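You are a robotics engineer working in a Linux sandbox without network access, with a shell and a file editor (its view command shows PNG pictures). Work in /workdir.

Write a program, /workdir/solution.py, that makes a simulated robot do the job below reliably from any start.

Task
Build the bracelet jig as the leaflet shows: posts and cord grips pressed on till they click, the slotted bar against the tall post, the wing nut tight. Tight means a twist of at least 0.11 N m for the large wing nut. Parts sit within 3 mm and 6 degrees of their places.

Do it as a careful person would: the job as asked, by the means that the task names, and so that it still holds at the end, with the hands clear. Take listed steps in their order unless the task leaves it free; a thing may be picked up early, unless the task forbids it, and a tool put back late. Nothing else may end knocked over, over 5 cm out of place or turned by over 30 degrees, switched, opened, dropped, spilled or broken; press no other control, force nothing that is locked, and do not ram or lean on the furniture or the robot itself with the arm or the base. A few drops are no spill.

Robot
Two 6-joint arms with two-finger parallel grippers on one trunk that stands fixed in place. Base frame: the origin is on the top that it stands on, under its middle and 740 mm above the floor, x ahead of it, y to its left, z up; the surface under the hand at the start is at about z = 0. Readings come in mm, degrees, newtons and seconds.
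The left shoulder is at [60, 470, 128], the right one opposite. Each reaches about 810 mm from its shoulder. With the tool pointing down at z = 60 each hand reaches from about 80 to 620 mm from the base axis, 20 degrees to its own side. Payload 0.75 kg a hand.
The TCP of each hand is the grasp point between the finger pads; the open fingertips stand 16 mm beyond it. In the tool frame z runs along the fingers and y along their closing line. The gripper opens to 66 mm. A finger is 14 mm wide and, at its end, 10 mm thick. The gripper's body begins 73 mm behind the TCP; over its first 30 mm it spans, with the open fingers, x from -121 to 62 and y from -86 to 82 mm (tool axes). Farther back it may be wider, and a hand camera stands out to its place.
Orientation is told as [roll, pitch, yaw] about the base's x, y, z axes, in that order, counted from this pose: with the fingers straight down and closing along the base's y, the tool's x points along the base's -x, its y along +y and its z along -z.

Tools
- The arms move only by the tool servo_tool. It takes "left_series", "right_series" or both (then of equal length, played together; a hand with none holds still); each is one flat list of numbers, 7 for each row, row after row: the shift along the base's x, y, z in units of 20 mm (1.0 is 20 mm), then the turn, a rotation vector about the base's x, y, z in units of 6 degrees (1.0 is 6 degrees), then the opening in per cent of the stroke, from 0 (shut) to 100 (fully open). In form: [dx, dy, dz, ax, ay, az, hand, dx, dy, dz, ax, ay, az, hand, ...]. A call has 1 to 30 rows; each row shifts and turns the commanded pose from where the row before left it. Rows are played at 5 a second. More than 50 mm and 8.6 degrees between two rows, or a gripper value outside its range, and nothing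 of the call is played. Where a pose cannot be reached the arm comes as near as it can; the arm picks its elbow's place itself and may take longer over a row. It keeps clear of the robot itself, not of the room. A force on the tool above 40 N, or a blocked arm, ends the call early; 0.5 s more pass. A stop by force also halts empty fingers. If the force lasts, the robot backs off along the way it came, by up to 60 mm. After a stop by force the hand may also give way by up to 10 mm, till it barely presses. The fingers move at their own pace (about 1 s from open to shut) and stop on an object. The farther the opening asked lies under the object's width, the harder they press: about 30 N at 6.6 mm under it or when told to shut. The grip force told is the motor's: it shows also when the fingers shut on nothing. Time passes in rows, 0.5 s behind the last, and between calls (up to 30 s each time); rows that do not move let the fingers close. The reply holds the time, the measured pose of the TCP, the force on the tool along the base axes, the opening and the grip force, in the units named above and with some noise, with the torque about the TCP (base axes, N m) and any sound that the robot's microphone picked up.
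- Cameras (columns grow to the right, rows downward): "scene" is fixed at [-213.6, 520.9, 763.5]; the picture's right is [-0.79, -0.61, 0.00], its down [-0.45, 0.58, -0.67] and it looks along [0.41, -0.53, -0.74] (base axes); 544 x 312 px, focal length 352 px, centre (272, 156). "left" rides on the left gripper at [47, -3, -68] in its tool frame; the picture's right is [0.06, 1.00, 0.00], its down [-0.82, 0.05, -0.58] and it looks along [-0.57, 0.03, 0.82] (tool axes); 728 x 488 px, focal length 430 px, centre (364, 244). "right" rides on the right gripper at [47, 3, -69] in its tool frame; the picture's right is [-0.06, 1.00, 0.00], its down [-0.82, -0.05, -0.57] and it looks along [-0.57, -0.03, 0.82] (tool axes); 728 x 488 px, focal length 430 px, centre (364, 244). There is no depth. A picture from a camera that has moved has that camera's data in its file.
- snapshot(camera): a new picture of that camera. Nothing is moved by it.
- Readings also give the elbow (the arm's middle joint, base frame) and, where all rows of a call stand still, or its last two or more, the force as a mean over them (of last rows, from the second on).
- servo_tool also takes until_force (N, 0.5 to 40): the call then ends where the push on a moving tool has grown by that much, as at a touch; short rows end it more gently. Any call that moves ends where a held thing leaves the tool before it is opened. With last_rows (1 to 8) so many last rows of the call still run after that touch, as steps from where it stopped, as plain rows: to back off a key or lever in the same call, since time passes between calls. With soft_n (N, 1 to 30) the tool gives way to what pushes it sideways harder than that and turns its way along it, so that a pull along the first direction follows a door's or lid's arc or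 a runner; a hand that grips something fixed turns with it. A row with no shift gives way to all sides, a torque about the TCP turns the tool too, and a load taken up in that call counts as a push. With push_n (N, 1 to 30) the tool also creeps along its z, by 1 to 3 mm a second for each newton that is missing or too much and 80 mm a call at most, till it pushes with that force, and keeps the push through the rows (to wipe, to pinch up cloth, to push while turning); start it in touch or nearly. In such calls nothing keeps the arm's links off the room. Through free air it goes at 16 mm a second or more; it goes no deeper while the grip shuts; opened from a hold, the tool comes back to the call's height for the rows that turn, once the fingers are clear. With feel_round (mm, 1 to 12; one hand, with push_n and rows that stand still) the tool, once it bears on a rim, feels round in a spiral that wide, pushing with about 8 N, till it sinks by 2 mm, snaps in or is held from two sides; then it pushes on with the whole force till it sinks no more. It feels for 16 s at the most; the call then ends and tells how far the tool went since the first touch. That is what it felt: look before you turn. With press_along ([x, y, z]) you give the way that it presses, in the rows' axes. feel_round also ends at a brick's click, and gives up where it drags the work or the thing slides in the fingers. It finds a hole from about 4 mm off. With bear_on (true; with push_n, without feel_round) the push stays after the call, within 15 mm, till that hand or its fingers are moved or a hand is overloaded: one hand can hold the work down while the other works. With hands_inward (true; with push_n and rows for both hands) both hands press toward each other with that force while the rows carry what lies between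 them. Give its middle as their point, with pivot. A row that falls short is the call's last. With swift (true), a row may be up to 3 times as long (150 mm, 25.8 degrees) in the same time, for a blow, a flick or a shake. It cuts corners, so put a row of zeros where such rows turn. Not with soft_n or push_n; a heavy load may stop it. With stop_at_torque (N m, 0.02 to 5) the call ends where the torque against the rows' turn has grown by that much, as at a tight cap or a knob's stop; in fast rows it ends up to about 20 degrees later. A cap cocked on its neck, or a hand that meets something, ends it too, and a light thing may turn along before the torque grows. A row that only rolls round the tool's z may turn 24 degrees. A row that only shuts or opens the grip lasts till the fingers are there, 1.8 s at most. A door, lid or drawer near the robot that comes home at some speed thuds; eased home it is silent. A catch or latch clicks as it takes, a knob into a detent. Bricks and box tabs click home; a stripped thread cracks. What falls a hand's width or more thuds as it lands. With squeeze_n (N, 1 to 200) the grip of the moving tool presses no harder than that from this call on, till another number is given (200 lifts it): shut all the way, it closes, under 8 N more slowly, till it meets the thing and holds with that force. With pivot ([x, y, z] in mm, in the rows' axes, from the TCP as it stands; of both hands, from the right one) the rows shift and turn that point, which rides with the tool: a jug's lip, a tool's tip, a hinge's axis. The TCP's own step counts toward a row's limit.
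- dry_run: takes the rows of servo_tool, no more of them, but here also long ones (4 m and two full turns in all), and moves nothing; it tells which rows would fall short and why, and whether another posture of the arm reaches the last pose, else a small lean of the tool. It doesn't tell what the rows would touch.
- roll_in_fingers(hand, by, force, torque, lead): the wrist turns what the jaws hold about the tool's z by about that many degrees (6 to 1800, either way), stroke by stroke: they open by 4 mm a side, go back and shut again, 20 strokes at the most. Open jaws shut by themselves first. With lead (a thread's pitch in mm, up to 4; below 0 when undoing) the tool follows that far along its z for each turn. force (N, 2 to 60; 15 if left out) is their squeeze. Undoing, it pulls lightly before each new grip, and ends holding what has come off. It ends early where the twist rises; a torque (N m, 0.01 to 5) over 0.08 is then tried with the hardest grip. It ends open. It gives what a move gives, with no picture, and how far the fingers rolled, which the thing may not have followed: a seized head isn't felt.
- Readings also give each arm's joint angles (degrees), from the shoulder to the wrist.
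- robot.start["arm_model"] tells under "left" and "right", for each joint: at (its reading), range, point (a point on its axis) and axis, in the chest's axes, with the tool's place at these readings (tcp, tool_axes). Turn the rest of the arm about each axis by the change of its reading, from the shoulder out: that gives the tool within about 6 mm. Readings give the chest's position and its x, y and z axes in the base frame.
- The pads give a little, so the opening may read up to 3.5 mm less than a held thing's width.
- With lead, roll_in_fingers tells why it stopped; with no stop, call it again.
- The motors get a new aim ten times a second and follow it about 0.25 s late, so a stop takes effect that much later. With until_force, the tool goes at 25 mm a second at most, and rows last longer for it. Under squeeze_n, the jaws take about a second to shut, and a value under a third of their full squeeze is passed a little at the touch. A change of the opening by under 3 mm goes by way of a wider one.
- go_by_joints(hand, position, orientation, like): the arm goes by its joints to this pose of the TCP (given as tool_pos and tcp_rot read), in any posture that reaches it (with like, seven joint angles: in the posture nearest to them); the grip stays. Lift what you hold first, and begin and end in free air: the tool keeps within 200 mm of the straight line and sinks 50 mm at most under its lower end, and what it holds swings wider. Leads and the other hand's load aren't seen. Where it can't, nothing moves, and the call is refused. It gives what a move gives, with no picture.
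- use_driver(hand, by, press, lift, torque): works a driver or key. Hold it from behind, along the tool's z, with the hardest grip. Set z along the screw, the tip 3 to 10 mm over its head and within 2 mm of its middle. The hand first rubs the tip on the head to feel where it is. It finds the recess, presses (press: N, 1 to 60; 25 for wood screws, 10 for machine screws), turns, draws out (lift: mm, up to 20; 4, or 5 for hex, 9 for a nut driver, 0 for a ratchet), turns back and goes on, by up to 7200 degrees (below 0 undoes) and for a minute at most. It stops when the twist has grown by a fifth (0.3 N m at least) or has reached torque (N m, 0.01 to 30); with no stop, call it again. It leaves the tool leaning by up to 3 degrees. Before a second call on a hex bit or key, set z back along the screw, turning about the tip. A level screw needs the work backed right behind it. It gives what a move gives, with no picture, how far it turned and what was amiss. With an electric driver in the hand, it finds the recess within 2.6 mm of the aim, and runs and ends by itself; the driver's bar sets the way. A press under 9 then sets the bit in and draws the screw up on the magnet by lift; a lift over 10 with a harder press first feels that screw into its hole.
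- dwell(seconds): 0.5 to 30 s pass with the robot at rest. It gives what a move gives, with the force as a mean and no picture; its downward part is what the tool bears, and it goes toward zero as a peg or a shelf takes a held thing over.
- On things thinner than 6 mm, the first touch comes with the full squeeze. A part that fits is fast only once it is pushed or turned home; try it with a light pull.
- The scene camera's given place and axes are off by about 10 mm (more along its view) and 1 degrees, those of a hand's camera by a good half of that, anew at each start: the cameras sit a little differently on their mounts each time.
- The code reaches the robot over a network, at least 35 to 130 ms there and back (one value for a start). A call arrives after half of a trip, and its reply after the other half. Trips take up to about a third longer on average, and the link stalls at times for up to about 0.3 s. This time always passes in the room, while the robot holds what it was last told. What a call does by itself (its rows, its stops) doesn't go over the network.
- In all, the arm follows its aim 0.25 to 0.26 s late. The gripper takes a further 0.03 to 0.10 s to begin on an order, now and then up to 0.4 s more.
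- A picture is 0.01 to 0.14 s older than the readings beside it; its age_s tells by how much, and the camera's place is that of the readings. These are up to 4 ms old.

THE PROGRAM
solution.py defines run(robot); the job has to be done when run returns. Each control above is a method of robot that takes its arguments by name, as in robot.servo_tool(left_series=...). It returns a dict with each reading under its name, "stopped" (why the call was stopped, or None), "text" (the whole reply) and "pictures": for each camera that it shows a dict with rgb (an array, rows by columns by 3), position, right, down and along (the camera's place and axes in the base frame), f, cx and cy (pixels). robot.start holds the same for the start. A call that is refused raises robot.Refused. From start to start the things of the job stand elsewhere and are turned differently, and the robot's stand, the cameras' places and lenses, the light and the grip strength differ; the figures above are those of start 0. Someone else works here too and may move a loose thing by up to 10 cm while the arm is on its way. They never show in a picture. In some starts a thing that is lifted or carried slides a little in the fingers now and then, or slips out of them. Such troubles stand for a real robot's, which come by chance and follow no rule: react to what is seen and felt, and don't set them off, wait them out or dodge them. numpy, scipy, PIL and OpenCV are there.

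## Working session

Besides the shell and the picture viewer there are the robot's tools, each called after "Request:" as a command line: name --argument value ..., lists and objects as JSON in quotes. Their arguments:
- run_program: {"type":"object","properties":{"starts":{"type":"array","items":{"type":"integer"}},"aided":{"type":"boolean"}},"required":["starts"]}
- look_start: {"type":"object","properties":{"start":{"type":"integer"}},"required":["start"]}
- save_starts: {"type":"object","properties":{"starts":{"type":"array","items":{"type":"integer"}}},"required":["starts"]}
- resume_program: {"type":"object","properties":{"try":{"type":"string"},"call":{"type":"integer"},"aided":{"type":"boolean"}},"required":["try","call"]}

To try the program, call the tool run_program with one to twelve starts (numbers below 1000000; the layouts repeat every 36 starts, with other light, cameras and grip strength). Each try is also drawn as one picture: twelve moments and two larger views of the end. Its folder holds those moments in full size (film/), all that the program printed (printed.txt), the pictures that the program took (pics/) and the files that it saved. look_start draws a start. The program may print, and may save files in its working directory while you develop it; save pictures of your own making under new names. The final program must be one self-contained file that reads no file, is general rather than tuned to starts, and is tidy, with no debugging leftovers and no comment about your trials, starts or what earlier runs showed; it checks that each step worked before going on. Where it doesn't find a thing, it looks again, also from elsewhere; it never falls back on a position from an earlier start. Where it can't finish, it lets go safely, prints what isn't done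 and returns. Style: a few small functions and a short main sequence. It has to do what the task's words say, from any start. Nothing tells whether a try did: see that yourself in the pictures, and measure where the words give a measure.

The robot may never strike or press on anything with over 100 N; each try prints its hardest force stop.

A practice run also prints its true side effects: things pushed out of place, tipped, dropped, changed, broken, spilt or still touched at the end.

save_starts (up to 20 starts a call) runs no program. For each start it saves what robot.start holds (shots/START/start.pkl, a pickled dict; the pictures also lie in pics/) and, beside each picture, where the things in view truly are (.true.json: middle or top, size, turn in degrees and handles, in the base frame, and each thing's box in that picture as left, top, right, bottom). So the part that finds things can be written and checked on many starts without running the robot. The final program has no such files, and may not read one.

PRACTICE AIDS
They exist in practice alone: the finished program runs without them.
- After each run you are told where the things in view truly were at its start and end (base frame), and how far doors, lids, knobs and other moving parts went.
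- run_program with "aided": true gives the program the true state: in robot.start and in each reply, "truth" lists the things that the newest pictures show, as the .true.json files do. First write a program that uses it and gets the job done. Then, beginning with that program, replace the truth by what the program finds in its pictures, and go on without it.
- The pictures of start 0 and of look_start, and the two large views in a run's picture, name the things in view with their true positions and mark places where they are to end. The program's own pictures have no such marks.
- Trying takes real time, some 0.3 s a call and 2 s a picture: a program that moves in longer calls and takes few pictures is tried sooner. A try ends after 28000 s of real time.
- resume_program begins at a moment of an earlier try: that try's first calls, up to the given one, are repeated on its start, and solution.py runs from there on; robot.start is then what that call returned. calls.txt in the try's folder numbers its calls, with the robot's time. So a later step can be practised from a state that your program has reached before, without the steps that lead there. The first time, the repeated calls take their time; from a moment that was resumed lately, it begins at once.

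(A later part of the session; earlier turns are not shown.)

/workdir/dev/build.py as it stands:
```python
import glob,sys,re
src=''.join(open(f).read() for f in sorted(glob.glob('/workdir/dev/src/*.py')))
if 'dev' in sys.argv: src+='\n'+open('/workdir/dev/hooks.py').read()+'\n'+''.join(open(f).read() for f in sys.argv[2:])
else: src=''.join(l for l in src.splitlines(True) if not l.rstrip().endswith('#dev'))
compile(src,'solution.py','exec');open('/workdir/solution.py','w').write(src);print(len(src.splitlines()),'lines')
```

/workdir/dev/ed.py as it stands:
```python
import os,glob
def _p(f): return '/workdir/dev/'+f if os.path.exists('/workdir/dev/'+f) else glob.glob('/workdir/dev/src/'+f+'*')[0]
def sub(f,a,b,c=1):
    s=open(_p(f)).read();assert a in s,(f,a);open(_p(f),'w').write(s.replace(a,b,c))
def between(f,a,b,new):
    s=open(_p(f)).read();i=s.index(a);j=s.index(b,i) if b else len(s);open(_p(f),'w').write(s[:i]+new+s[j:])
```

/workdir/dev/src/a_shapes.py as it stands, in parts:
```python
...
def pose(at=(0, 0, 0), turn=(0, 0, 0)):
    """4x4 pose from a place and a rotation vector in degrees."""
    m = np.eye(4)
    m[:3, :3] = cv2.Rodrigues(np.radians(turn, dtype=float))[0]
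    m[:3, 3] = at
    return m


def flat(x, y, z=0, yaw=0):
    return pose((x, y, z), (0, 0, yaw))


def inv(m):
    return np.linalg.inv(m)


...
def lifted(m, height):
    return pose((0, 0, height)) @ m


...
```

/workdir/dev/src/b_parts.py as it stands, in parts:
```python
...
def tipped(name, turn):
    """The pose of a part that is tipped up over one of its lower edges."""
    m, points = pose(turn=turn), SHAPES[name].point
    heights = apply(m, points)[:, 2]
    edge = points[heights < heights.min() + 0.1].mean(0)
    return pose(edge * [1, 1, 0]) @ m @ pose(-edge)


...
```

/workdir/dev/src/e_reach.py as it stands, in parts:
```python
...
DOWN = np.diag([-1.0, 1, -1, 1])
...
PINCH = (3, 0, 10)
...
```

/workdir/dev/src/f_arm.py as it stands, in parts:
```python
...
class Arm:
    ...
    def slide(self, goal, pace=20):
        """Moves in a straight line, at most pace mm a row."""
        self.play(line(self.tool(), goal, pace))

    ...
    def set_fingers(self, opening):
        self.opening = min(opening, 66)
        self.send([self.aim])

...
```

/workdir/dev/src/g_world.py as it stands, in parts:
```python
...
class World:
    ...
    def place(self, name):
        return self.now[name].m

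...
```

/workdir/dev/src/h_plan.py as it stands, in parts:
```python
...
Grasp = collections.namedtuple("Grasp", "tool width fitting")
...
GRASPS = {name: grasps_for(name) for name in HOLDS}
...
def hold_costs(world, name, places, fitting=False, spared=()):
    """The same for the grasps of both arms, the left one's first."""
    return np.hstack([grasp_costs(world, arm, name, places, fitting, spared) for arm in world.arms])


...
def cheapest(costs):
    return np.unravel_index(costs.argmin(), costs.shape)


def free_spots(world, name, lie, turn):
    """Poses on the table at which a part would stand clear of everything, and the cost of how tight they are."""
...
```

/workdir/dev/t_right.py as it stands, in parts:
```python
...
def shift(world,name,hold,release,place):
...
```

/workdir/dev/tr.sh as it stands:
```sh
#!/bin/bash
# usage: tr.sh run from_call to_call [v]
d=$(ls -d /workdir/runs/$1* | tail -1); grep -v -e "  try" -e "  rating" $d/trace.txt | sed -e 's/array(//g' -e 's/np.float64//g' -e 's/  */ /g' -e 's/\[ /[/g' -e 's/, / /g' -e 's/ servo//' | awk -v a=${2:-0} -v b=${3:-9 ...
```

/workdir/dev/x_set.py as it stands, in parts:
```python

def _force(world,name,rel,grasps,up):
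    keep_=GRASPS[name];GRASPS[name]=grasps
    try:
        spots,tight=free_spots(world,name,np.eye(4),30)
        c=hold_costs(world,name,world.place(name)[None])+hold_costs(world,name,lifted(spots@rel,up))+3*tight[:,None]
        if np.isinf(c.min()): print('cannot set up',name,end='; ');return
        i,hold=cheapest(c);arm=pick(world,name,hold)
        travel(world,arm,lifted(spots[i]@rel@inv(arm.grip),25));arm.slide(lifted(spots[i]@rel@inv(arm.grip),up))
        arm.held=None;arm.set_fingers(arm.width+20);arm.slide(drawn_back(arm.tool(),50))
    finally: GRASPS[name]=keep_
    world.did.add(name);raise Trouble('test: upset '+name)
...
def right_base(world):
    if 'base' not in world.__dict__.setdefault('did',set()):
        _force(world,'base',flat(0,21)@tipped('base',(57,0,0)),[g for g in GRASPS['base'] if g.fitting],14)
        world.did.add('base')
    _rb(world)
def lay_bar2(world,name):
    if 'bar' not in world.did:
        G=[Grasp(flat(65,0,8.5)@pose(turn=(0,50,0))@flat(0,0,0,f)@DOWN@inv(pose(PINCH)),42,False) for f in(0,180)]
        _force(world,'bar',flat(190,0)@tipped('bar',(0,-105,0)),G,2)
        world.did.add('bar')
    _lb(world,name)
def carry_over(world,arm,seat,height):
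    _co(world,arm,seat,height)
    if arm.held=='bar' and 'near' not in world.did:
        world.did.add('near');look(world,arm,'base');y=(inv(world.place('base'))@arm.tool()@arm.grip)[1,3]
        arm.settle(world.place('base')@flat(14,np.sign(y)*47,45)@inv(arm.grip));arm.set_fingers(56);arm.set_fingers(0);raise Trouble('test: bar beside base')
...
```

```bash
cd /workdir/dev; python3 - <<'E'
from ed import *
sub('x_set.py','''def _force(world,name,rel,grasps,up):''','''def _force(world,name,rel,grasps,up,more=None):''')
sub('x_set.py','''        arm.held=None;arm.set_fingers(arm.width+20)''','''        if more is not None: arm.slide(lifted(spots[i]@more@inv(arm.grip),up+18),pace=8)
        arm.held=None;arm.set_fingers(arm.width+20)''')
sub('x_set.py',"if g.fitting],14)","if g.fitting],14,flat(0,21)@tipped('base',(76,0,0)))")
sub('x_set.py','''    if 'bar' not in world.did:
''','''    if 'dowel' not in world.did:
        world.did.add('dowel');spots,tight=free_spots(world,'bar',np.eye(4),30)
        G=[Grasp(flat(65,0,8.5)@pose(turn=(0,50,0))@flat(0,0,0,f)@DOWN@inv(pose(PINCH)),42,False) for f in(0,180)]
        K=GRASPS['bar'];GRASPS['bar']=G;nxt=hold_costs(world,'bar',spots).min(1);GRASPS['bar']=K
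        c=hold_costs(world,'bar',world.place('bar')[None])+hold_costs(world,'bar',spots)+(tight+nxt)[:,None]+np.array([0 if g.width<10 else np.inf for g in K*2])
        i,hold=cheapest(c)
        if np.isfinite(c.min()): shift(world,'bar',hold,spots[i],spots[i])
    if 'bar' not in world.did:
''')
sub('x_set.py',"if arm.held=='bar' and 'near' not in world.did:","if 0:")
E
python3 build.py dev x_set.py
```

```text
1844 lines
```

Request:
run_program --starts '[220,222,224,226,230,232]' --aided true

```text
start 220: the program ran to its end; ended at 216 s after 103 calls; force stops 0; side effects: new jig leaflet is still touched; picture: runs/070_start220/film.png
truly, at the start (base frame, mm): ruled jig base middle [171.0, -144.0, 27.0], turned 89.0 degrees; slotted jig bar middle [233.0, 119.0, 12.0], turned 99.0 degrees; nylon washer middle [255.0, -197.0, 18.0], turned -108.0 degrees; tall jig post middle [65.0, -156.0, 29.0], turned 138.0 degrees; large wing nut middle [309.0, -37.0, 8.0], turned 3.0 degrees; short jig post middle [87.0, 41.0, 23.0], turned -152.0 degrees; cord grip middle [145.0, 173.0, 12.0], turned 56.0 degrees; cord grip middle [97.0, -310.0, 12.0], turned 62.0 degrees; jig leaflet middle [491.0, -45.0, 133.0], turned -93.0 degrees; hardware rest middle [247.0, -223.0, 8.0], turned -108.0 degrees
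truly, at the end (base frame, mm): ruled jig base middle [172.0, -116.0, 27.0], turned 89.0 degrees; slotted jig bar middle [233.0, 119.0, 12.0], turned 99.0 degrees; nylon washer middle [255.0, -197.0, 18.0], turned -108.0 degrees; tall jig post middle [65.0, -156.0, 29.0], turned 138.0 degrees; large wing nut middle [309.0, -37.0, 8.0], turned 3.0 degrees; short jig post middle [87.0, 41.0, 23.0], turned -152.0 degrees; cord grip middle [145.0, 173.0, 12.0], turned 56.0 degrees; cord grip middle [97.0, -310.0, 12.0], turned 62.0 degrees; hardware rest middle [247.0, -223.0, 8.0], turned -108.0 degrees; jig leaflet middle [523.0, -58.0, 133.0], turned -89.0 degrees; sealed paste pot middle [550.0, 500.0, 42.0], turned -90.0 degrees; masking tape roll middle [570.0, 400.0, 12.0], turned -90.0 degrees
test: upset base; the right arm was stopped: out of reach; the right arm was stopped: out of reach; the right arm was stopped: out of reach; the right arm was stopped: out of reach; the right arm was stopped: out of reach; the right arm was stopped: out of reach; the right arm was stopped: out of reach; the right arm was stopped: out of reach; the right arm was stopped: out of reach; the right arm was stopped: out of reach; the right arm was stopped: out of reach; the right arm was stopped: out of reach; Not done: tall post, bar, washer, wing nut, short post, red grip, green grip

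start 222: the program ran to its end; ended at 1518 s after 460 calls; force stops 0; side effects: none; picture: runs/070_start222/film.png
truly, at the start (base frame, mm): ruled jig base middle [90.0, -50.0, 27.0], turned -90.0 degrees; slotted jig bar middle [222.0, 144.0, 12.0], turned -100.0 degrees; nylon washer middle [253.0, -179.0, 18.0], turned -100.0 degrees; tall jig post middle [9.0, -224.0, 29.0], turned -16.0 degrees; large wing nut middle [141.0, -128.0, 8.0], turned -82.0 degrees; short jig post middle [23.0, 123.0, 23.0], turned -154.0 degrees; cord grip middle [54.0, 250.0, 12.0], turned -87.0 degrees; cord grip middle [157.0, -189.0, 12.0], turned 64.0 degrees; jig leaflet middle [445.0, -82.0, 133.0], turned -91.0 degrees; hardware rest middle [248.0, -206.0, 8.0], turned -100.0 degrees
truly, at the end (base frame, mm): ruled jig base middle [151.0, 2.0, 27.0], turned -30.0 degrees; slotted jig bar middle [160.0, -3.0, 36.0], turned -30.0 degrees; nylon washer middle [253.0, -179.0, 18.0], turned -100.0 degrees; tall jig post middle [69.0, 49.0, 59.0], turned -30.0 degrees; large wing nut middle [141.0, -128.0, 8.0], turned -82.0 degrees; short jig post middle [23.0, 123.0, 23.0], turned -154.0 degrees; cord grip middle [54.0, 250.0, 12.0], turned -87.0 degrees; cord grip middle [157.0, -189.0, 12.0], turned 64.0 degrees; hardware rest middle [248.0, -206.0, 8.0], turned -100.0 degrees
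test: upset base; test: upset bar; the base is not where it was; the base is not where it was; the base is not where it was; the base is not where it was; bar laid
Not done: washer, wing nut, short post, red grip, green grip

start 224: the program ran to its end; ended at 209 s after 91 calls; force stops 0; side effects: new jig leaflet is still touched; picture: runs/070_start224/film.png
truly, at the start (base frame, mm): ruled jig base middle [90.0, 50.0, 27.0], turned -90.0 degrees; slotted jig bar middle [233.0, 33.0, 12.0], turned -88.0 degrees; nylon washer middle [215.0, -163.0, 18.0], turned -91.0 degrees; tall jig post middle [131.0, -111.0, 29.0], turned 1.0 degrees; large wing nut middle [309.0, -182.0, 8.0], turned 129.0 degrees; short jig post middle [84.0, 268.0, 23.0], turned -106.0 degrees; cord grip middle [209.0, 176.0, 12.0], turned 0.0 degrees; cord grip middle [24.0, -305.0, 12.0], turned -2.0 degrees; jig leaflet middle [427.0, 112.0, 133.0], turned -97.0 degrees; hardware rest middle [215.0, -190.0, 8.0], turned -91.0 degrees
truly, at the end (base frame, mm): ruled jig base middle [67.0, 89.0, 21.0], turned 91.0 degrees; slotted jig bar middle [264.0, 23.0, 11.0], turned -88.0 degrees; nylon washer middle [215.0, -163.0, 18.0], turned -91.0 degrees; tall jig post middle [131.0, -111.0, 29.0], turned 1.0 degrees; short jig post middle [84.0, 268.0, 23.0], turned -106.0 degrees; cord grip middle [209.0, 176.0, 12.0], turned 0.0 degrees; cord grip middle [24.0, -305.0, 12.0], turned -2.0 degrees; jig leaflet middle [452.0, 118.0, 133.0], turned -93.0 degrees; hardware rest middle [215.0, -190.0, 8.0], turned -91.0 degrees
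the left arm was stopped: out of reach; the left arm was stopped: out of reach; the left arm was stopped: out of reach; the left arm was stopped: out of reach; the left arm was stopped: out of reach; the left arm was stopped: out of reach; the left arm was stopped: out of reach; the left arm was stopped: out of reach; the left arm was stopped: out of reach; the left arm was stopped: out of reach; the left arm was stopped: out of reach; the left arm was stopped: out of reach; Not done: tall post, bar, washer, wing nut, short post, red grip, green grip

start 226: the program ran to its end; ended at 222 s after 103 calls; force stops 0; side effects: new jig leaflet is still touched; picture: runs/070_start226/film.png
truly, at the start (base frame, mm): ruled jig base middle [243.0, -13.0, 27.0], turned -1.0 degrees; slotted jig bar middle [204.0, 145.0, 12.0], turned -88.0 degrees; nylon washer middle [225.0, -134.0, 18.0], turned -68.0 degrees; tall jig post middle [117.0, -225.0, 29.0], turned 122.0 degrees; large wing nut middle [308.0, -196.0, 8.0], turned 71.0 degrees; short jig post middle [40.0, 188.0, 23.0], turned 82.0 degrees; cord grip middle [103.0, 266.0, 12.0], turned -48.0 degrees; cord grip middle [207.0, -305.0, 12.0], turned 116.0 degrees; jig leaflet middle [502.0, 138.0, 133.0], turned -96.0 degrees; hardware rest middle [235.0, -159.0, 8.0], turned -68.0 degrees
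truly, at the end (base frame, mm): ruled jig base middle [105.0, -33.0, 27.0], turned 97.0 degrees; slotted jig bar middle [204.0, 145.0, 12.0], turned -88.0 degrees; nylon washer middle [225.0, -134.0, 18.0], turned -68.0 degrees; tall jig post middle [117.0, -225.0, 29.0], turned 122.0 degrees; large wing nut middle [308.0, -196.0, 8.0], turned 71.0 degrees; short jig post middle [40.0, 188.0, 23.0], turned 82.0 degrees; cord grip middle [103.0, 266.0, 12.0], turned -48.0 degrees; cord grip middle [207.0, -305.0, 12.0], turned 116.0 degrees; hardware rest middle [235.0, -159.0, 8.0], turned -68.0 degrees; jig leaflet middle [541.0, 134.0, 133.0], turned -87.0 degrees; sealed paste pot middle [550.0, 550.0, 42.0], turned -90.0 degrees; masking tape roll middle [570.0, 450.0, 12.0], turned -90.0 degrees
test: upset base; the right arm has no free way; the right arm has no free way; the right arm was stopped: out of reach; the right arm was stopped: out of reach; the right arm was stopped: out of reach; the right arm was stopped: out of reach; the right arm was stopped: out of reach; the right arm was stopped: out of reach; the right arm was stopped: out of reach; the right arm was stopped: out of reach; the right arm was stopped: out of reach; the right arm was stopped: out of reach; Not done: tall post, bar, washer, wing nut, short post, red grip, green grip

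start 230: the program ran to its end; ended at 836 s after 254 calls; force stops 4, the hardest at 49 N; side effects: none; picture: runs/070_start230/film.png
truly, at the start (base frame, mm): ruled jig base middle [123.0, 109.0, 27.0], turned -83.0 degrees; slotted jig bar middle [287.0, 137.0, 12.0], turned -41.0 degrees; nylon washer middle [230.0, -103.0, 18.0], turned -90.0 degrees; tall jig post middle [308.0, -64.0, 29.0], turned -69.0 degrees; large wing nut middle [240.0, 10.0, 8.0], turned 178.0 degrees; short jig post middle [34.0, 115.0, 23.0], turned -38.0 degrees; cord grip middle [135.0, 294.0, 12.0], turned -124.0 degrees; cord grip middle [169.0, -251.0, 12.0], turned 58.0 degrees; sealed paste pot middle [550.0, 550.0, 42.0], turned -90.0 degrees; masking tape roll middle [570.0, 450.0, 12.0], turned -90.0 degrees; hardware rest middle [230.0, -130.0, 8.0], turned -90.0 degrees
truly, at the end (base frame, mm): ruled jig base middle [25.0, 77.0, 21.0], turned -3.0 degrees; slotted jig bar middle [287.0, 137.0, 12.0], turned -41.0 degrees; nylon washer middle [230.0, -103.0, 18.0], turned -90.0 degrees; tall jig post middle [308.0, -64.0, 29.0], turned -69.0 degrees; large wing nut middle [240.0, 10.0, 8.0], turned 178.0 degrees; short jig post middle [30.0, 117.0, 23.0], turned -40.0 degrees; cord grip middle [135.0, 294.0, 12.0], turned -124.0 degrees; cord grip middle [169.0, -251.0, 12.0], turned 58.0 degrees; masking tape roll middle [570.0, 450.0, 12.0], turned -90.0 degrees; hardware rest middle [230.0, -130.0, 8.0], turned -90.0 degrees
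the left arm was stopped: stopped in row 30 ; cannot set up base; the left arm was stopped: stopped in row 3 (; the left arm was stopped: stopped in row 3 (; the left arm was stopped: stopped in row 3 (; the left arm was stopped: stopped in row 3 (; the fingers did not close on the base as the; Not done: tall post, bar, washer, wing nut, short post, red grip, green grip

start 232: the program ran to its end; ended at 1437 s after 453 calls; force stops 4, the hardest at 48 N; side effects: none; picture: runs/070_start232/film.png
truly, at the start (base frame, mm): ruled jig base middle [47.0, -192.0, 27.0], turned 102.0 degrees; slotted jig bar middle [283.0, 153.0, 12.0], turned 68.0 degrees; tall jig post middle [90.0, 1.0, 29.0], turned -117.0 degrees; short jig post middle [128.0, 199.0, 23.0], turned 54.0 degrees; cord grip middle [108.0, 264.0, 12.0], turned -36.0 degrees; cord grip middle [171.0, -302.0, 12.0], turned 80.0 degrees; sealed paste pot middle [550.0, 550.0, 42.0], turned -90.0 degrees; masking tape roll middle [570.0, 450.0, 12.0], turned -90.0 degrees; hardware rest middle [219.0, -195.0, 8.0], turned -62.0 degrees
truly, at the end (base frame, mm): ruled jig base middle [183.0, -67.0, 27.0], turned -150.0 degrees; slotted jig bar middle [173.0, -73.0, 36.0], turned -150.0 degrees; tall jig post middle [266.0, -20.0, 59.0], turned -150.0 degrees; short jig post middle [128.0, 199.0, 23.0], turned 54.0 degrees; cord grip middle [108.0, 264.0, 12.0], turned -36.0 degrees; cord grip middle [184.0, -332.0, 12.0], turned 69.0 degrees; sealed paste pot middle [550.0, 550.0, 42.0], turned -90.0 degrees; hardware rest middle [219.0, -195.0, 8.0], turned -62.0 degrees; masking tape roll middle [570.0, 450.0, 12.0], turned -90.0 degrees
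the right arm was stopped: stopped in row 23; test: upset base; the right arm was stopped: stopped in row 5 ; the right arm was stopped: stopped in row 2 ; the right arm was stopped: stopped in row 3 ; the right arm was stopped: stopped in row 2 ; test: upset bar; bar laid
Not done: washer, wing nut, short post, red grip, green grip
```

```bash
cd /workdir/dev; W=330 ./tr.sh 070_start220 40 56 v | grep -v CHECKP | cut -c1-330; echo; W=330 ./tr.sh 070_start224 38 46 v | grep -v CHECKP; grep -a -o "right_joint angles.\{0,60\}" ../runs/070_start220/calls.txt | head -3; head -c 600 ../runs/070_start220/calls.txt
```

```text
 #40 r n5 d[4.7 2.1 -10.1] -> [172.7 -116.0 42.5] [55.1 6.9 101.4] F[-5.2 -8.1 2.1] Tz0.04 w41.3 
 #41 r n8 d[6.1 -2.4 10.9] -> [179.3 -117.3 55.1] [73.7 3.8 102.9] F[-7.0 -9.1 6.7] Tz-0.2 w41.3 
 #42 r n5 d[0. -0. 0.] -> [179.3 -117.2 55.1] [73.7 3.9 102.9] F[-2.0 -3.1 6.0] Tz-0.11 w61.3 
 #43 r n7 d[47.1 11.1 12. ] -> [225.9 -106.7 66.8] [73.8 4.1 102.7] F[-8.4 -10.1 2.5] Tz-0.09 w61.2 
[43] TROUBLE test: upset base
 #44 l n5 d[0. 0. 0.] -> [256.4 470.6 243.1] [-0.3 -0.4 0.0] F[1.1 0.4 -1.0] Tz-0.02 w65.9 
 #45 r n7 d[-1.7 -1.6 5.1] -> [225.7 -106.3 68.1] [74.2 4.2 102.7] F[0.9 0.2 -0.4] Tz-0.06 w61.2 
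 #46 r n5 d[0. -0. 0.] -> [225.6 -106.4 68.1] [74.3 4.2 102.7] F[3.6 3.2 -1.2] Tz-0.07 w66.0 
 #47 r n7 d[42.9 10.3 7.4] -> [229.6 -106.5 69.9] [74.3 4.0 102.8] F[-10.2 -10.6 2.7] Tz-0.14 w66.0 right hand out of reach approached as far as the arm can: row 1 (row 1: joint 5 at its end (1 is at the shoulder); short by 9.0 mm and 0.0 degrees)
 #48 r n7 d[37.2 -16.4 17. ] -> [231.3 -107.1 70.3] [74.4 4.5 102.4] F[-10.1 -10.6 2.8] Tz-0.13 w66.0 right hand out of reach approached as far as the arm can: row 1 (row 1: joint 5 at its end (1 is at the shoulder); short by 14.0 mm and 1.0 degrees)
[48] TROUBLE the right arm was stopped: out of reach
 #49 l n5 d[0. 0. 0.] -> [256.4 470.6 243.1] [-0.3 -0.4 0.0] F[0.1 0.7 -0.2] Tz-0.03 w65.9 
 #50 r n7 d[0. -0. 0.] -> [231.7 -106.8 69.9] [74.3 4.5 102.4] F[-8.2 -8.7 2.1] Tz-0.06 w66.0 
 #51 r n5 d[0. -0. 0.] -> [231.8 -106.7 69.9] [74.3 4.4 102.4] F[-6.4 -7.6 1.7] Tz-0.07 w66.0 
 #52 r n7 d[43. 9.9 7.3] -> [232.5 -107.0 69.5] [74.4 4.5 102.4] F[-9.6 -11.2 2.8] Tz-0.1 w66.0 right hand out of reach approached as far as the arm can: row 1 (row 1: joint 5 at its end (1 is at the shoulder); short by 13.0 mm and 1.0 degrees)
 #53 r n7 d[37.2 -16.3 17. ] -> [232.8 -107.3 69.5] [74.4 4.5 102.4] F[-0.8 -0.5 0.5] Tz0.02 w66.0 right hand out of reach approached as far as the arm can: row 1 (row 1: joint 5 at its end (1 is at the shoulder); short by 12.0 mm and 1.0 degrees)
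[53] TROUBLE the right arm was stopped: out of reach
 #54 l n5 d[0. 0. 0.] -> [256.4 470.6 243.1] [-0.3 -0.4 0.0] F[0.0 1.3 -0.6] Tz-0.04 w65.9 
 #55 r n7 d[-0. 0. -0.] -> [232.9 -107.4 69.3] [74.4 4.5 102.4] F[-1.4 0.4 1.1] Tz-0.03 w66.0 
 #56 r n5 d[-0. 0. -0.] -> [232.9 -107.4 69.3] [74.3 4.5 102.4] F[-0.6 -1.0 1.1] Tz-0.04 w66.0 

 #38 l n5 d[-0.4 -1.5 0.6] -> [90.0 50.0 29.3] [-0.6 -19.2 -88.1] F[0.2 6.5 0.3] Tz0.05 w57.9 
 #39 l n5 d[0. 0. 0.] -> [90.0 49.1 29.6] [-0.7 -19.5 -88.0] F[-0.4 4.2 3.8] Tz0.01 w41.0 
[39] grip 41.0 [-1.25 0.13 0.99 -0.04 -0.1 -0.36]
 #40 l n6 d[0.1 -0.2 34.4] -> [89.1 50.5 53.6] [-0.8 -19.2 -88.4] F[-0.2 -3.1 -6.4] Tz-0.03 w41.0 
[41] held base [0.89 0.9 0.9 ] [0.27 0.04 0.18 -0.05 -0. 0.02]
[41] look None None
[41] truth ruledjigba:[89,51,51]y-90t0z[24,78]
[41] travel left [123.47 90.64 58.71] 15.07
 #42 l n30 d[7.2 27.1 52.9] -> [96.9 74.5 114.9] [3.6 22.5 -3.6] F[-3.0 8.7 -2.0] Tz0.07 w41.0 
 #43 l n25 d[27.2 19.9 -60.2] -> [123.7 93.8 57.8] [59.8 -11.9 73.9] F[-2.1 4.6 2.5] Tz-0.17 w41.0 
 #44 l n5 d[0.8 -7.4 -8.2] -> [125.4 88.0 48.8] [59.1 -11.1 74.4] F[-3.1 7.9 2.5] Tz-0.18 w41.0 
 #45 l n8 d[10.9 3.2 11.9] -> [138.1 86.9 70.2] [76.7 -5.3 72.5] F[-1.8 6.1 16.2] Tz0.18 w41.0 
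 #46 l n5 d[0. -0. 0.] -> [138.1 86.7 70.5] [76.7 -5.4 72.6] F[-1.0 2.1 -0.2] Tz0.02 w60.9 
1 1.6 s servo_tool
2 3.2 s servo_tool
3 6.9 s servo_tool
4 10.0 s servo_tool
5 10.1 s snapshot
6 14.6 s servo_tool
7 14.8 s snapshot
8 19.9 s servo_tool
9 20.0 s snapshot
10 26.7 s servo_tool
11 29.1 s servo_tool
12 29.3 s snapshot
13 32.7 s servo_tool
14 32.8 s snapshot
15 40.7 s servo_tool
16 47.4 s servo_tool
17 48.4 s servo_tool
18 55.1 s servo_tool
19 55.2 s snapshot
20 59.7 s servo_tool
21 59.8 s snapshot
22 64.9 s servo_tool
23 65.0 s snapshot
24 71.7 s servo_tool
25 74.2 s servo_tool
26 74.3 s snapshot
27 77.8 s servo_tool
28 77.9 s snapshot
29 106.4 s servo_tool
30 107.2 s servo_tool
```

```bash
cd /workdir/dev; for r in 070_start222 070_start232; do echo $r; W=150 ./tr.sh $r 0 999 | awk '/upset bar/{p=1} p' | grep -e TROUBLE -e "found ba" -e side -e "look bar" -e "held bar" -e "truth slo" -e SEATED -e GAP | head -14; done
```

```text
070_start222
[156] TROUBLE test: upset bar
[191] SEATED bar 0.76 [-0.06 -0.08 -10.29 -0.58 0.34 0. ]
[216] found bar [187.01 119.87 6.04 149.74 3.99] 0.9
[221] look bar ([0.98 0.68]) [-0.48 0.59 0.57 -1.78 -0.27 -0.08]))
[221] truth slottedjig:[187,118,6]y149t176z[-12,24]
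[221] side bar 0.98 0.98
[223] look bar ([0.95 0.71]) [-0.07 0.63 -0.1  2.33 -0.  -0.05]))
[223] truth slottedjig:[187,118,6]y149t176z[-12,24]
[223] side bar 0.95 0.96
[231] held bar [0.95 0.95 0.95] [0.99 0.2 0.71 1.46 -0.03 -0.06]
[231] truth slottedjig:[186,117,30]y149t176z[12,49]
[234] held bar [0.95 0.94 0.95] [0.28 -0.06 0.39 -0.17 -0.16 0.02]
[238] held bar [0.92 0.92 0.92] [-0.27 0.08 -0.24 0.48 0.18 0. ]
[240] held bar [0.87 0.86 0.86] [-5.69 -0.22 -0.64 -0.96 -3.68 0.49]
070_start232
[356] TROUBLE test: upset bar
[387] SEATED bar 0.78 [-3.72 0.02 -10.12 -0.12 1.15 -0.03]
[414] found bar [110.28 91.29 5.22 149.97 3.29] 0.91
[417] look bar ([0.98 0.67]) [-0.1  1.2  1.57 2.25 -0.53 -0. ]))
[417] truth slottedjig:[106,89,6]y150t176z[-12,24]
[417] side bar 0.98 0.98
[419] look bar ([0.97 0.7 ]) [0.15 -0.11 0.38 -1.06 0.02 0.07]))
[419] truth slottedjig:[106,89,6]y150t176z[-12,24]
[419] side bar 0.97 0.97
[424] held bar [0.96 0.96 0.96] [0.08 -0.02 0.52 -0.57 0.12 -0.16]
[424] truth slottedjig:[105,90,30]y150t176z[12,47]
[426] held bar [0.95 0.95 0.95] [-0.28 -0.09 0.24 -0.18 -0.29 -0.07]
[430] held bar [0.96 0.96 0.96] [0.24 0.02 -0.2 -0.08 0.35 0.06]
[437] held bar [0.95 0.95 0.95] [0.04 -0.01 0. -0.12 0.01 -0. ]
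```

```bash
cd /workdir/dev; W=250 ./tr.sh 070_start232 40 290 | grep -v -e "travel.*240" -e CHECKP | sed -e 's/ruledjigba/B/' -e 's/; the commanded.*//' | head -56;  echo;  W=250 ./tr.sh 070_start230 40 130 | grep -v -e "travel.*240" -e CHECKP | sed -e 's/ruledjigba/B/' -e 's/; the commanded.*//' | head -16; cat t_sp.py | head -30
```

```text
[71] found base [72.6 -116.12 0. 37. 0. ] 0.96
[71] option base right 5 42 180.0 180.0
[71] travel right [70.21 -117.93 95. ] 18.0
[73] look base ([0.91 0.71]) [0.63 0.23 0.85 0.08 -0.11 0.01]))
[73] truth B:[69,-117,27]y37t0z[0,54]
[75] look base ([0.85 0.73]) [-0.41 0.22 -0.14 -0.04 -0.15 0.07]))
[75] truth B:[69,-117,27]y37t0z[0,54]
[77] grip 41.2 [-0.27 0.5 1.86 0.01 -0.02 0.01]
[79] held base [0.8 0.82 0.82] [-0.48 -0.08 -0.13 -0.14 -0.25 -0.08]
[79] look None None
[79] truth B:[69,-117,50]y37t0z[23,77]
[79] travel right [113.81 -131.93 57.94] 18.0
[87] TROUBLE test: upset base
[119] found base [99.82 -119.87 20.9 37.38 90. ] 0.94
[119] found green grip [186.78 -332.01 0. 68.39 0. ] 0.91
[119] shift base 81 [160. -90. 0.] -150.0 0.0
[119] option base right 35 18 110.0 160.0
[119] travel right [46.47 -206.52 102.35] 18.0
[122] look base ([0.95 0.77]) [-0.1  0.56 -0.3  -0.28 0.14 0.1 ]))
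[122] truth B:[113,-142,21]y38t90z[0,42]
[124] look base ([0.96 0.58]) [0.08 0.29 -0.33 -0.18 0.14 0.12]))
[124] truth B:[113,-142,21]y38t90z[0,42]
 #125 r n6 d[-5.1 7. -23. ] -> [31.8 -181.4 55.2] [3.7 21.3 -48.0] F[-0.3 -3.6 1.4] Tz-0.12 w33.6 stopped in row 5 (right hand): the force on the tool passed its limit at 40 N (the readings are from after the stop)
[125] TROUBLE the right arm was stopped: stopped in row 5 (right hand): the force on the tool passed its limit at 40 N (the readings are from after the stop)
[157] shift base 89 [185. -60. 0.] -150.0 0.0
[157] option base right 43 18 110.0 160.01
[157] travel right [197.43 -70.32 102.4 ] 18.0
[160] look base ([0.92 0.66]) [0.61 0.23 -0.26 0.11 -0.05 0.09]))
[160] truth B:[114,-121,21]y38t90z[0,42]
[162] look base ([0.93 0.51]) [0.04 0.18 -0.38 -0.3  -0.18 -0.23]))
[162] truth B:[114,-121,21]y38t90z[0,42]
 #165 r n5 d[-2.6 -4.8 -3.2] -> [182.0 -47.0 55.4] [2.3 20.2 -49.9] F[-0.2 -1.1 2.0] Tz-0.04 w33.7 stopped in row 2 (right hand): the force on the tool passed its limit at 40 N (the readings are from after the stop)
[165] TROUBLE the right arm was stopped: stopped in row 2 (right hand): the force on the tool passed its limit at 40 N (the readings are from after the stop)
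[196] shift base 81 [160. -90. 0.] -150.0 0.0
[196] option base right 35 18 110.0 160.03
[196] travel right [37.95 -174.36 102.38] 18.0
[199] look base ([0.95 0.76]) [-0.3  0.61 0.35 0.1  0.04 0.18]))
[199] truth B:[104,-111,21]y37t90z[0,42]
[201] look base ([0.95 0.58]) [0.03 0.2  -0.18 -0.22 0.08 0.15]))
[201] truth B:[104,-111,21]y37t90z[0,42]
 #203 r n5 d[-2.3 -6.1 -9.7] -> [23.3 -150.0 55.0] [3.6 21.5 -48.6] F[-0.6 -1.0 0.6] Tz-0.16 w33.8 stopped in row 3 (right hand): the force on the tool passed its limit at 40 N (the readings are from after the stop)
[203] TROUBLE the right arm was stopped: stopped in row 3 (right hand): the force on the tool passed its limit at 40 N (the readings are from after the stop)
[235] shift base 89 [185. -60. 0.] -150.0 0.0
[235] option base right 43 18 110.0 160.05
[235] travel right [192.05 -40.23 102.41] 18.0
[238] look base ([0.97 0.66]) [-0.24 0.07 -0.14 0.07 -0.06 0.13]))
[238] truth B:[107,-90,21]y37t90z[0,42]
[240] look base ([0.92 0.55]) [0.22 0.43 -0.01 -0.3  -0.18 -0.21]))
[240] truth B:[107,-90,21]y37t90z[0,42]
 #243 r n5 d[-1.4 -1.9 -2.6] -> [177.8 -17.3 55.1] [2.5 20.3 -50.6] F[-0.4 -2.3 0.6] Tz-0.13 w38.6 stopped in row 2 (right hand): the force on the tool passed its limit at 48 N (the readings are from after the stop)
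[243] TROUBLE the right arm was stopped: stopped in row 2 (right hand): the force on the tool passed its limit at 48 N (the readings are from after the stop)
[274] shift base 83 [185. -60. 0.] -150.0 0.0
[274] option base right 37 18 100.0 170.0
[274] travel right [25.08 -135.38 106.28] 18.0
[278] look base ([0.95 0.76]) [0.12 0.27 -0.19 -0.19 0.07 0.1 ]))
[278] truth B:[99,-81,21]y37t90z[0,42]

[41] held base [0.85 0.85 0.85] [-0.09 -0.15 -0.48 -0.29 0.09 -0.07]
[41] look None None
[41] truth B:[123,113,48]y-83t0z[20,76]
[41] travel left [148.5 63.36 58.7 ] 18.0
 #42 l n30 d[-3.9 -15.5 42.2] -> [120.5 94.3 103.1] [9.9 28.2 8.2] F[-0.1 -1.0 -0.5] Tz-0.06 w0.1 stopped in row 30 (left hand): the held thing left the tool
[42] TROUBLE the left arm was stopped: stopped in row 30 (left hand): the held thing left the tool
[72] found base [88.56 92.76 20.9 -4.47 90. ] 0.92
[72] shift base 43 [135. 150. 0.] -60.0 0.0
[72] option base left 43 18 110.0 160.0
[75] travel left [180.43 49. 102.35] 18.0
[78] look base ([0.93 0.63]) [-30.84 0.44 -4.62 -0.03 0.27 -0.81]))
[78] truth B:[56,72,21]y-4t90z[0,42]
[81] look base ([0.91 0.37]) [0.23 0.02 0.35 0.34 0.  -0.03]))
[81] truth B:[56,72,21]y-4t90z[0,42]
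 #83 l n5 d[1.5 4.7 -11.1] -> [150.9 78.0 62.1] [-1.0 18.4 -91.5] F[0.2 -3.7 3.3] Tz-0.03 w34.2 stopped in row 3 (left hand): the force on the tool passed its limit at 41 N (the readings are from after the stop)
[83] TROUBLE the left arm was stopped: stopped in row 3 (left hand): the force on the tool passed its limit at 41 N (the readings are from after the stop)
exec(open('/workdir/dev/t_find.py').read().split("if __name__")[0])
trace=lambda *a:None
ims=[]
for arg in sys.argv[1:]:
    s,k=arg.split(':');f=[f for f in SV if f'start{s}/' in f][0]
    st,W,w,views=setup(f);v=views[int(k)];o=v.colour_of(SHAPES['wing nut'])
    ims+=[cv2.resize(x,None,fx=.54,fy=.54,interpolation=cv2.INTER_AREA) for x in(v.rgb.astype('uint8'),(np.dstack([o]*3)*255).astype('uint8'))]
sheet(ims)
```

```bash
cd /workdir/dev; ls; wc -l src/*.py; ls ../runs | tail -5
```

```text
an1.py
an10.py
an11.py
an12.py
an13.py
an2.py
an3.py
an4.py
an5.py
an6.py
an7.py
an8.py
an9.py
build.py
cal_finger.py
cal_parts.py
cov.py
crop.py
dv.py
e1.py
ed.py
exp1.py
exp2.py
exp3.py
exp4.py
hooks.py
kin.py
lay.py
lib0.py
m.png
m2.png
m3.png
mont.py
names.py
new_travel.py
o1.txt
o2.txt
obs0.pkl
obs14.pkl
obs4.pkl
old
om.py
ov.py
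ov0.png
ov1.png
ov2.png
oz.py
res.sh
sm.py
src
sv.py
t1.py
t_008_right.png
t_022_right.png
t_027_right.png
t_carry.py
t_crop.py
t_dry.py
t_dry2.py
t_find.py
t_fp.py
t_gap.py
t_l2.py
t_leaf.py
t_lk.py
t_ln.py
t_log.py
t_nut.py
t_plan.py
t_ref.py
t_right.py
t_show.py
t_side.py
t_sp.py
t_tint.py
t_tmp.py
t_v.py
te.py
tf.sh
tg.py
tr.sh
ts.sh
x_drop.py
x_drop2.py
x_dry.py
x_exp.py
x_few.py
x_gap.py
x_log.py
x_nut.py
x_res.py
x_set.py
x_tw.py
  168 src/a_shapes.py
   82 src/b_parts.py
  160 src/c_view.py
   79 src/d_search.py
   72 src/e_reach.py
  137 src/f_arm.py
  230 src/g_world.py
  237 src/h_plan.py
  228 src/i_steps.py
  336 src/j_fit.py
 1729 total
070_start222
070_start224
070_start226
070_start230
070_start232
```

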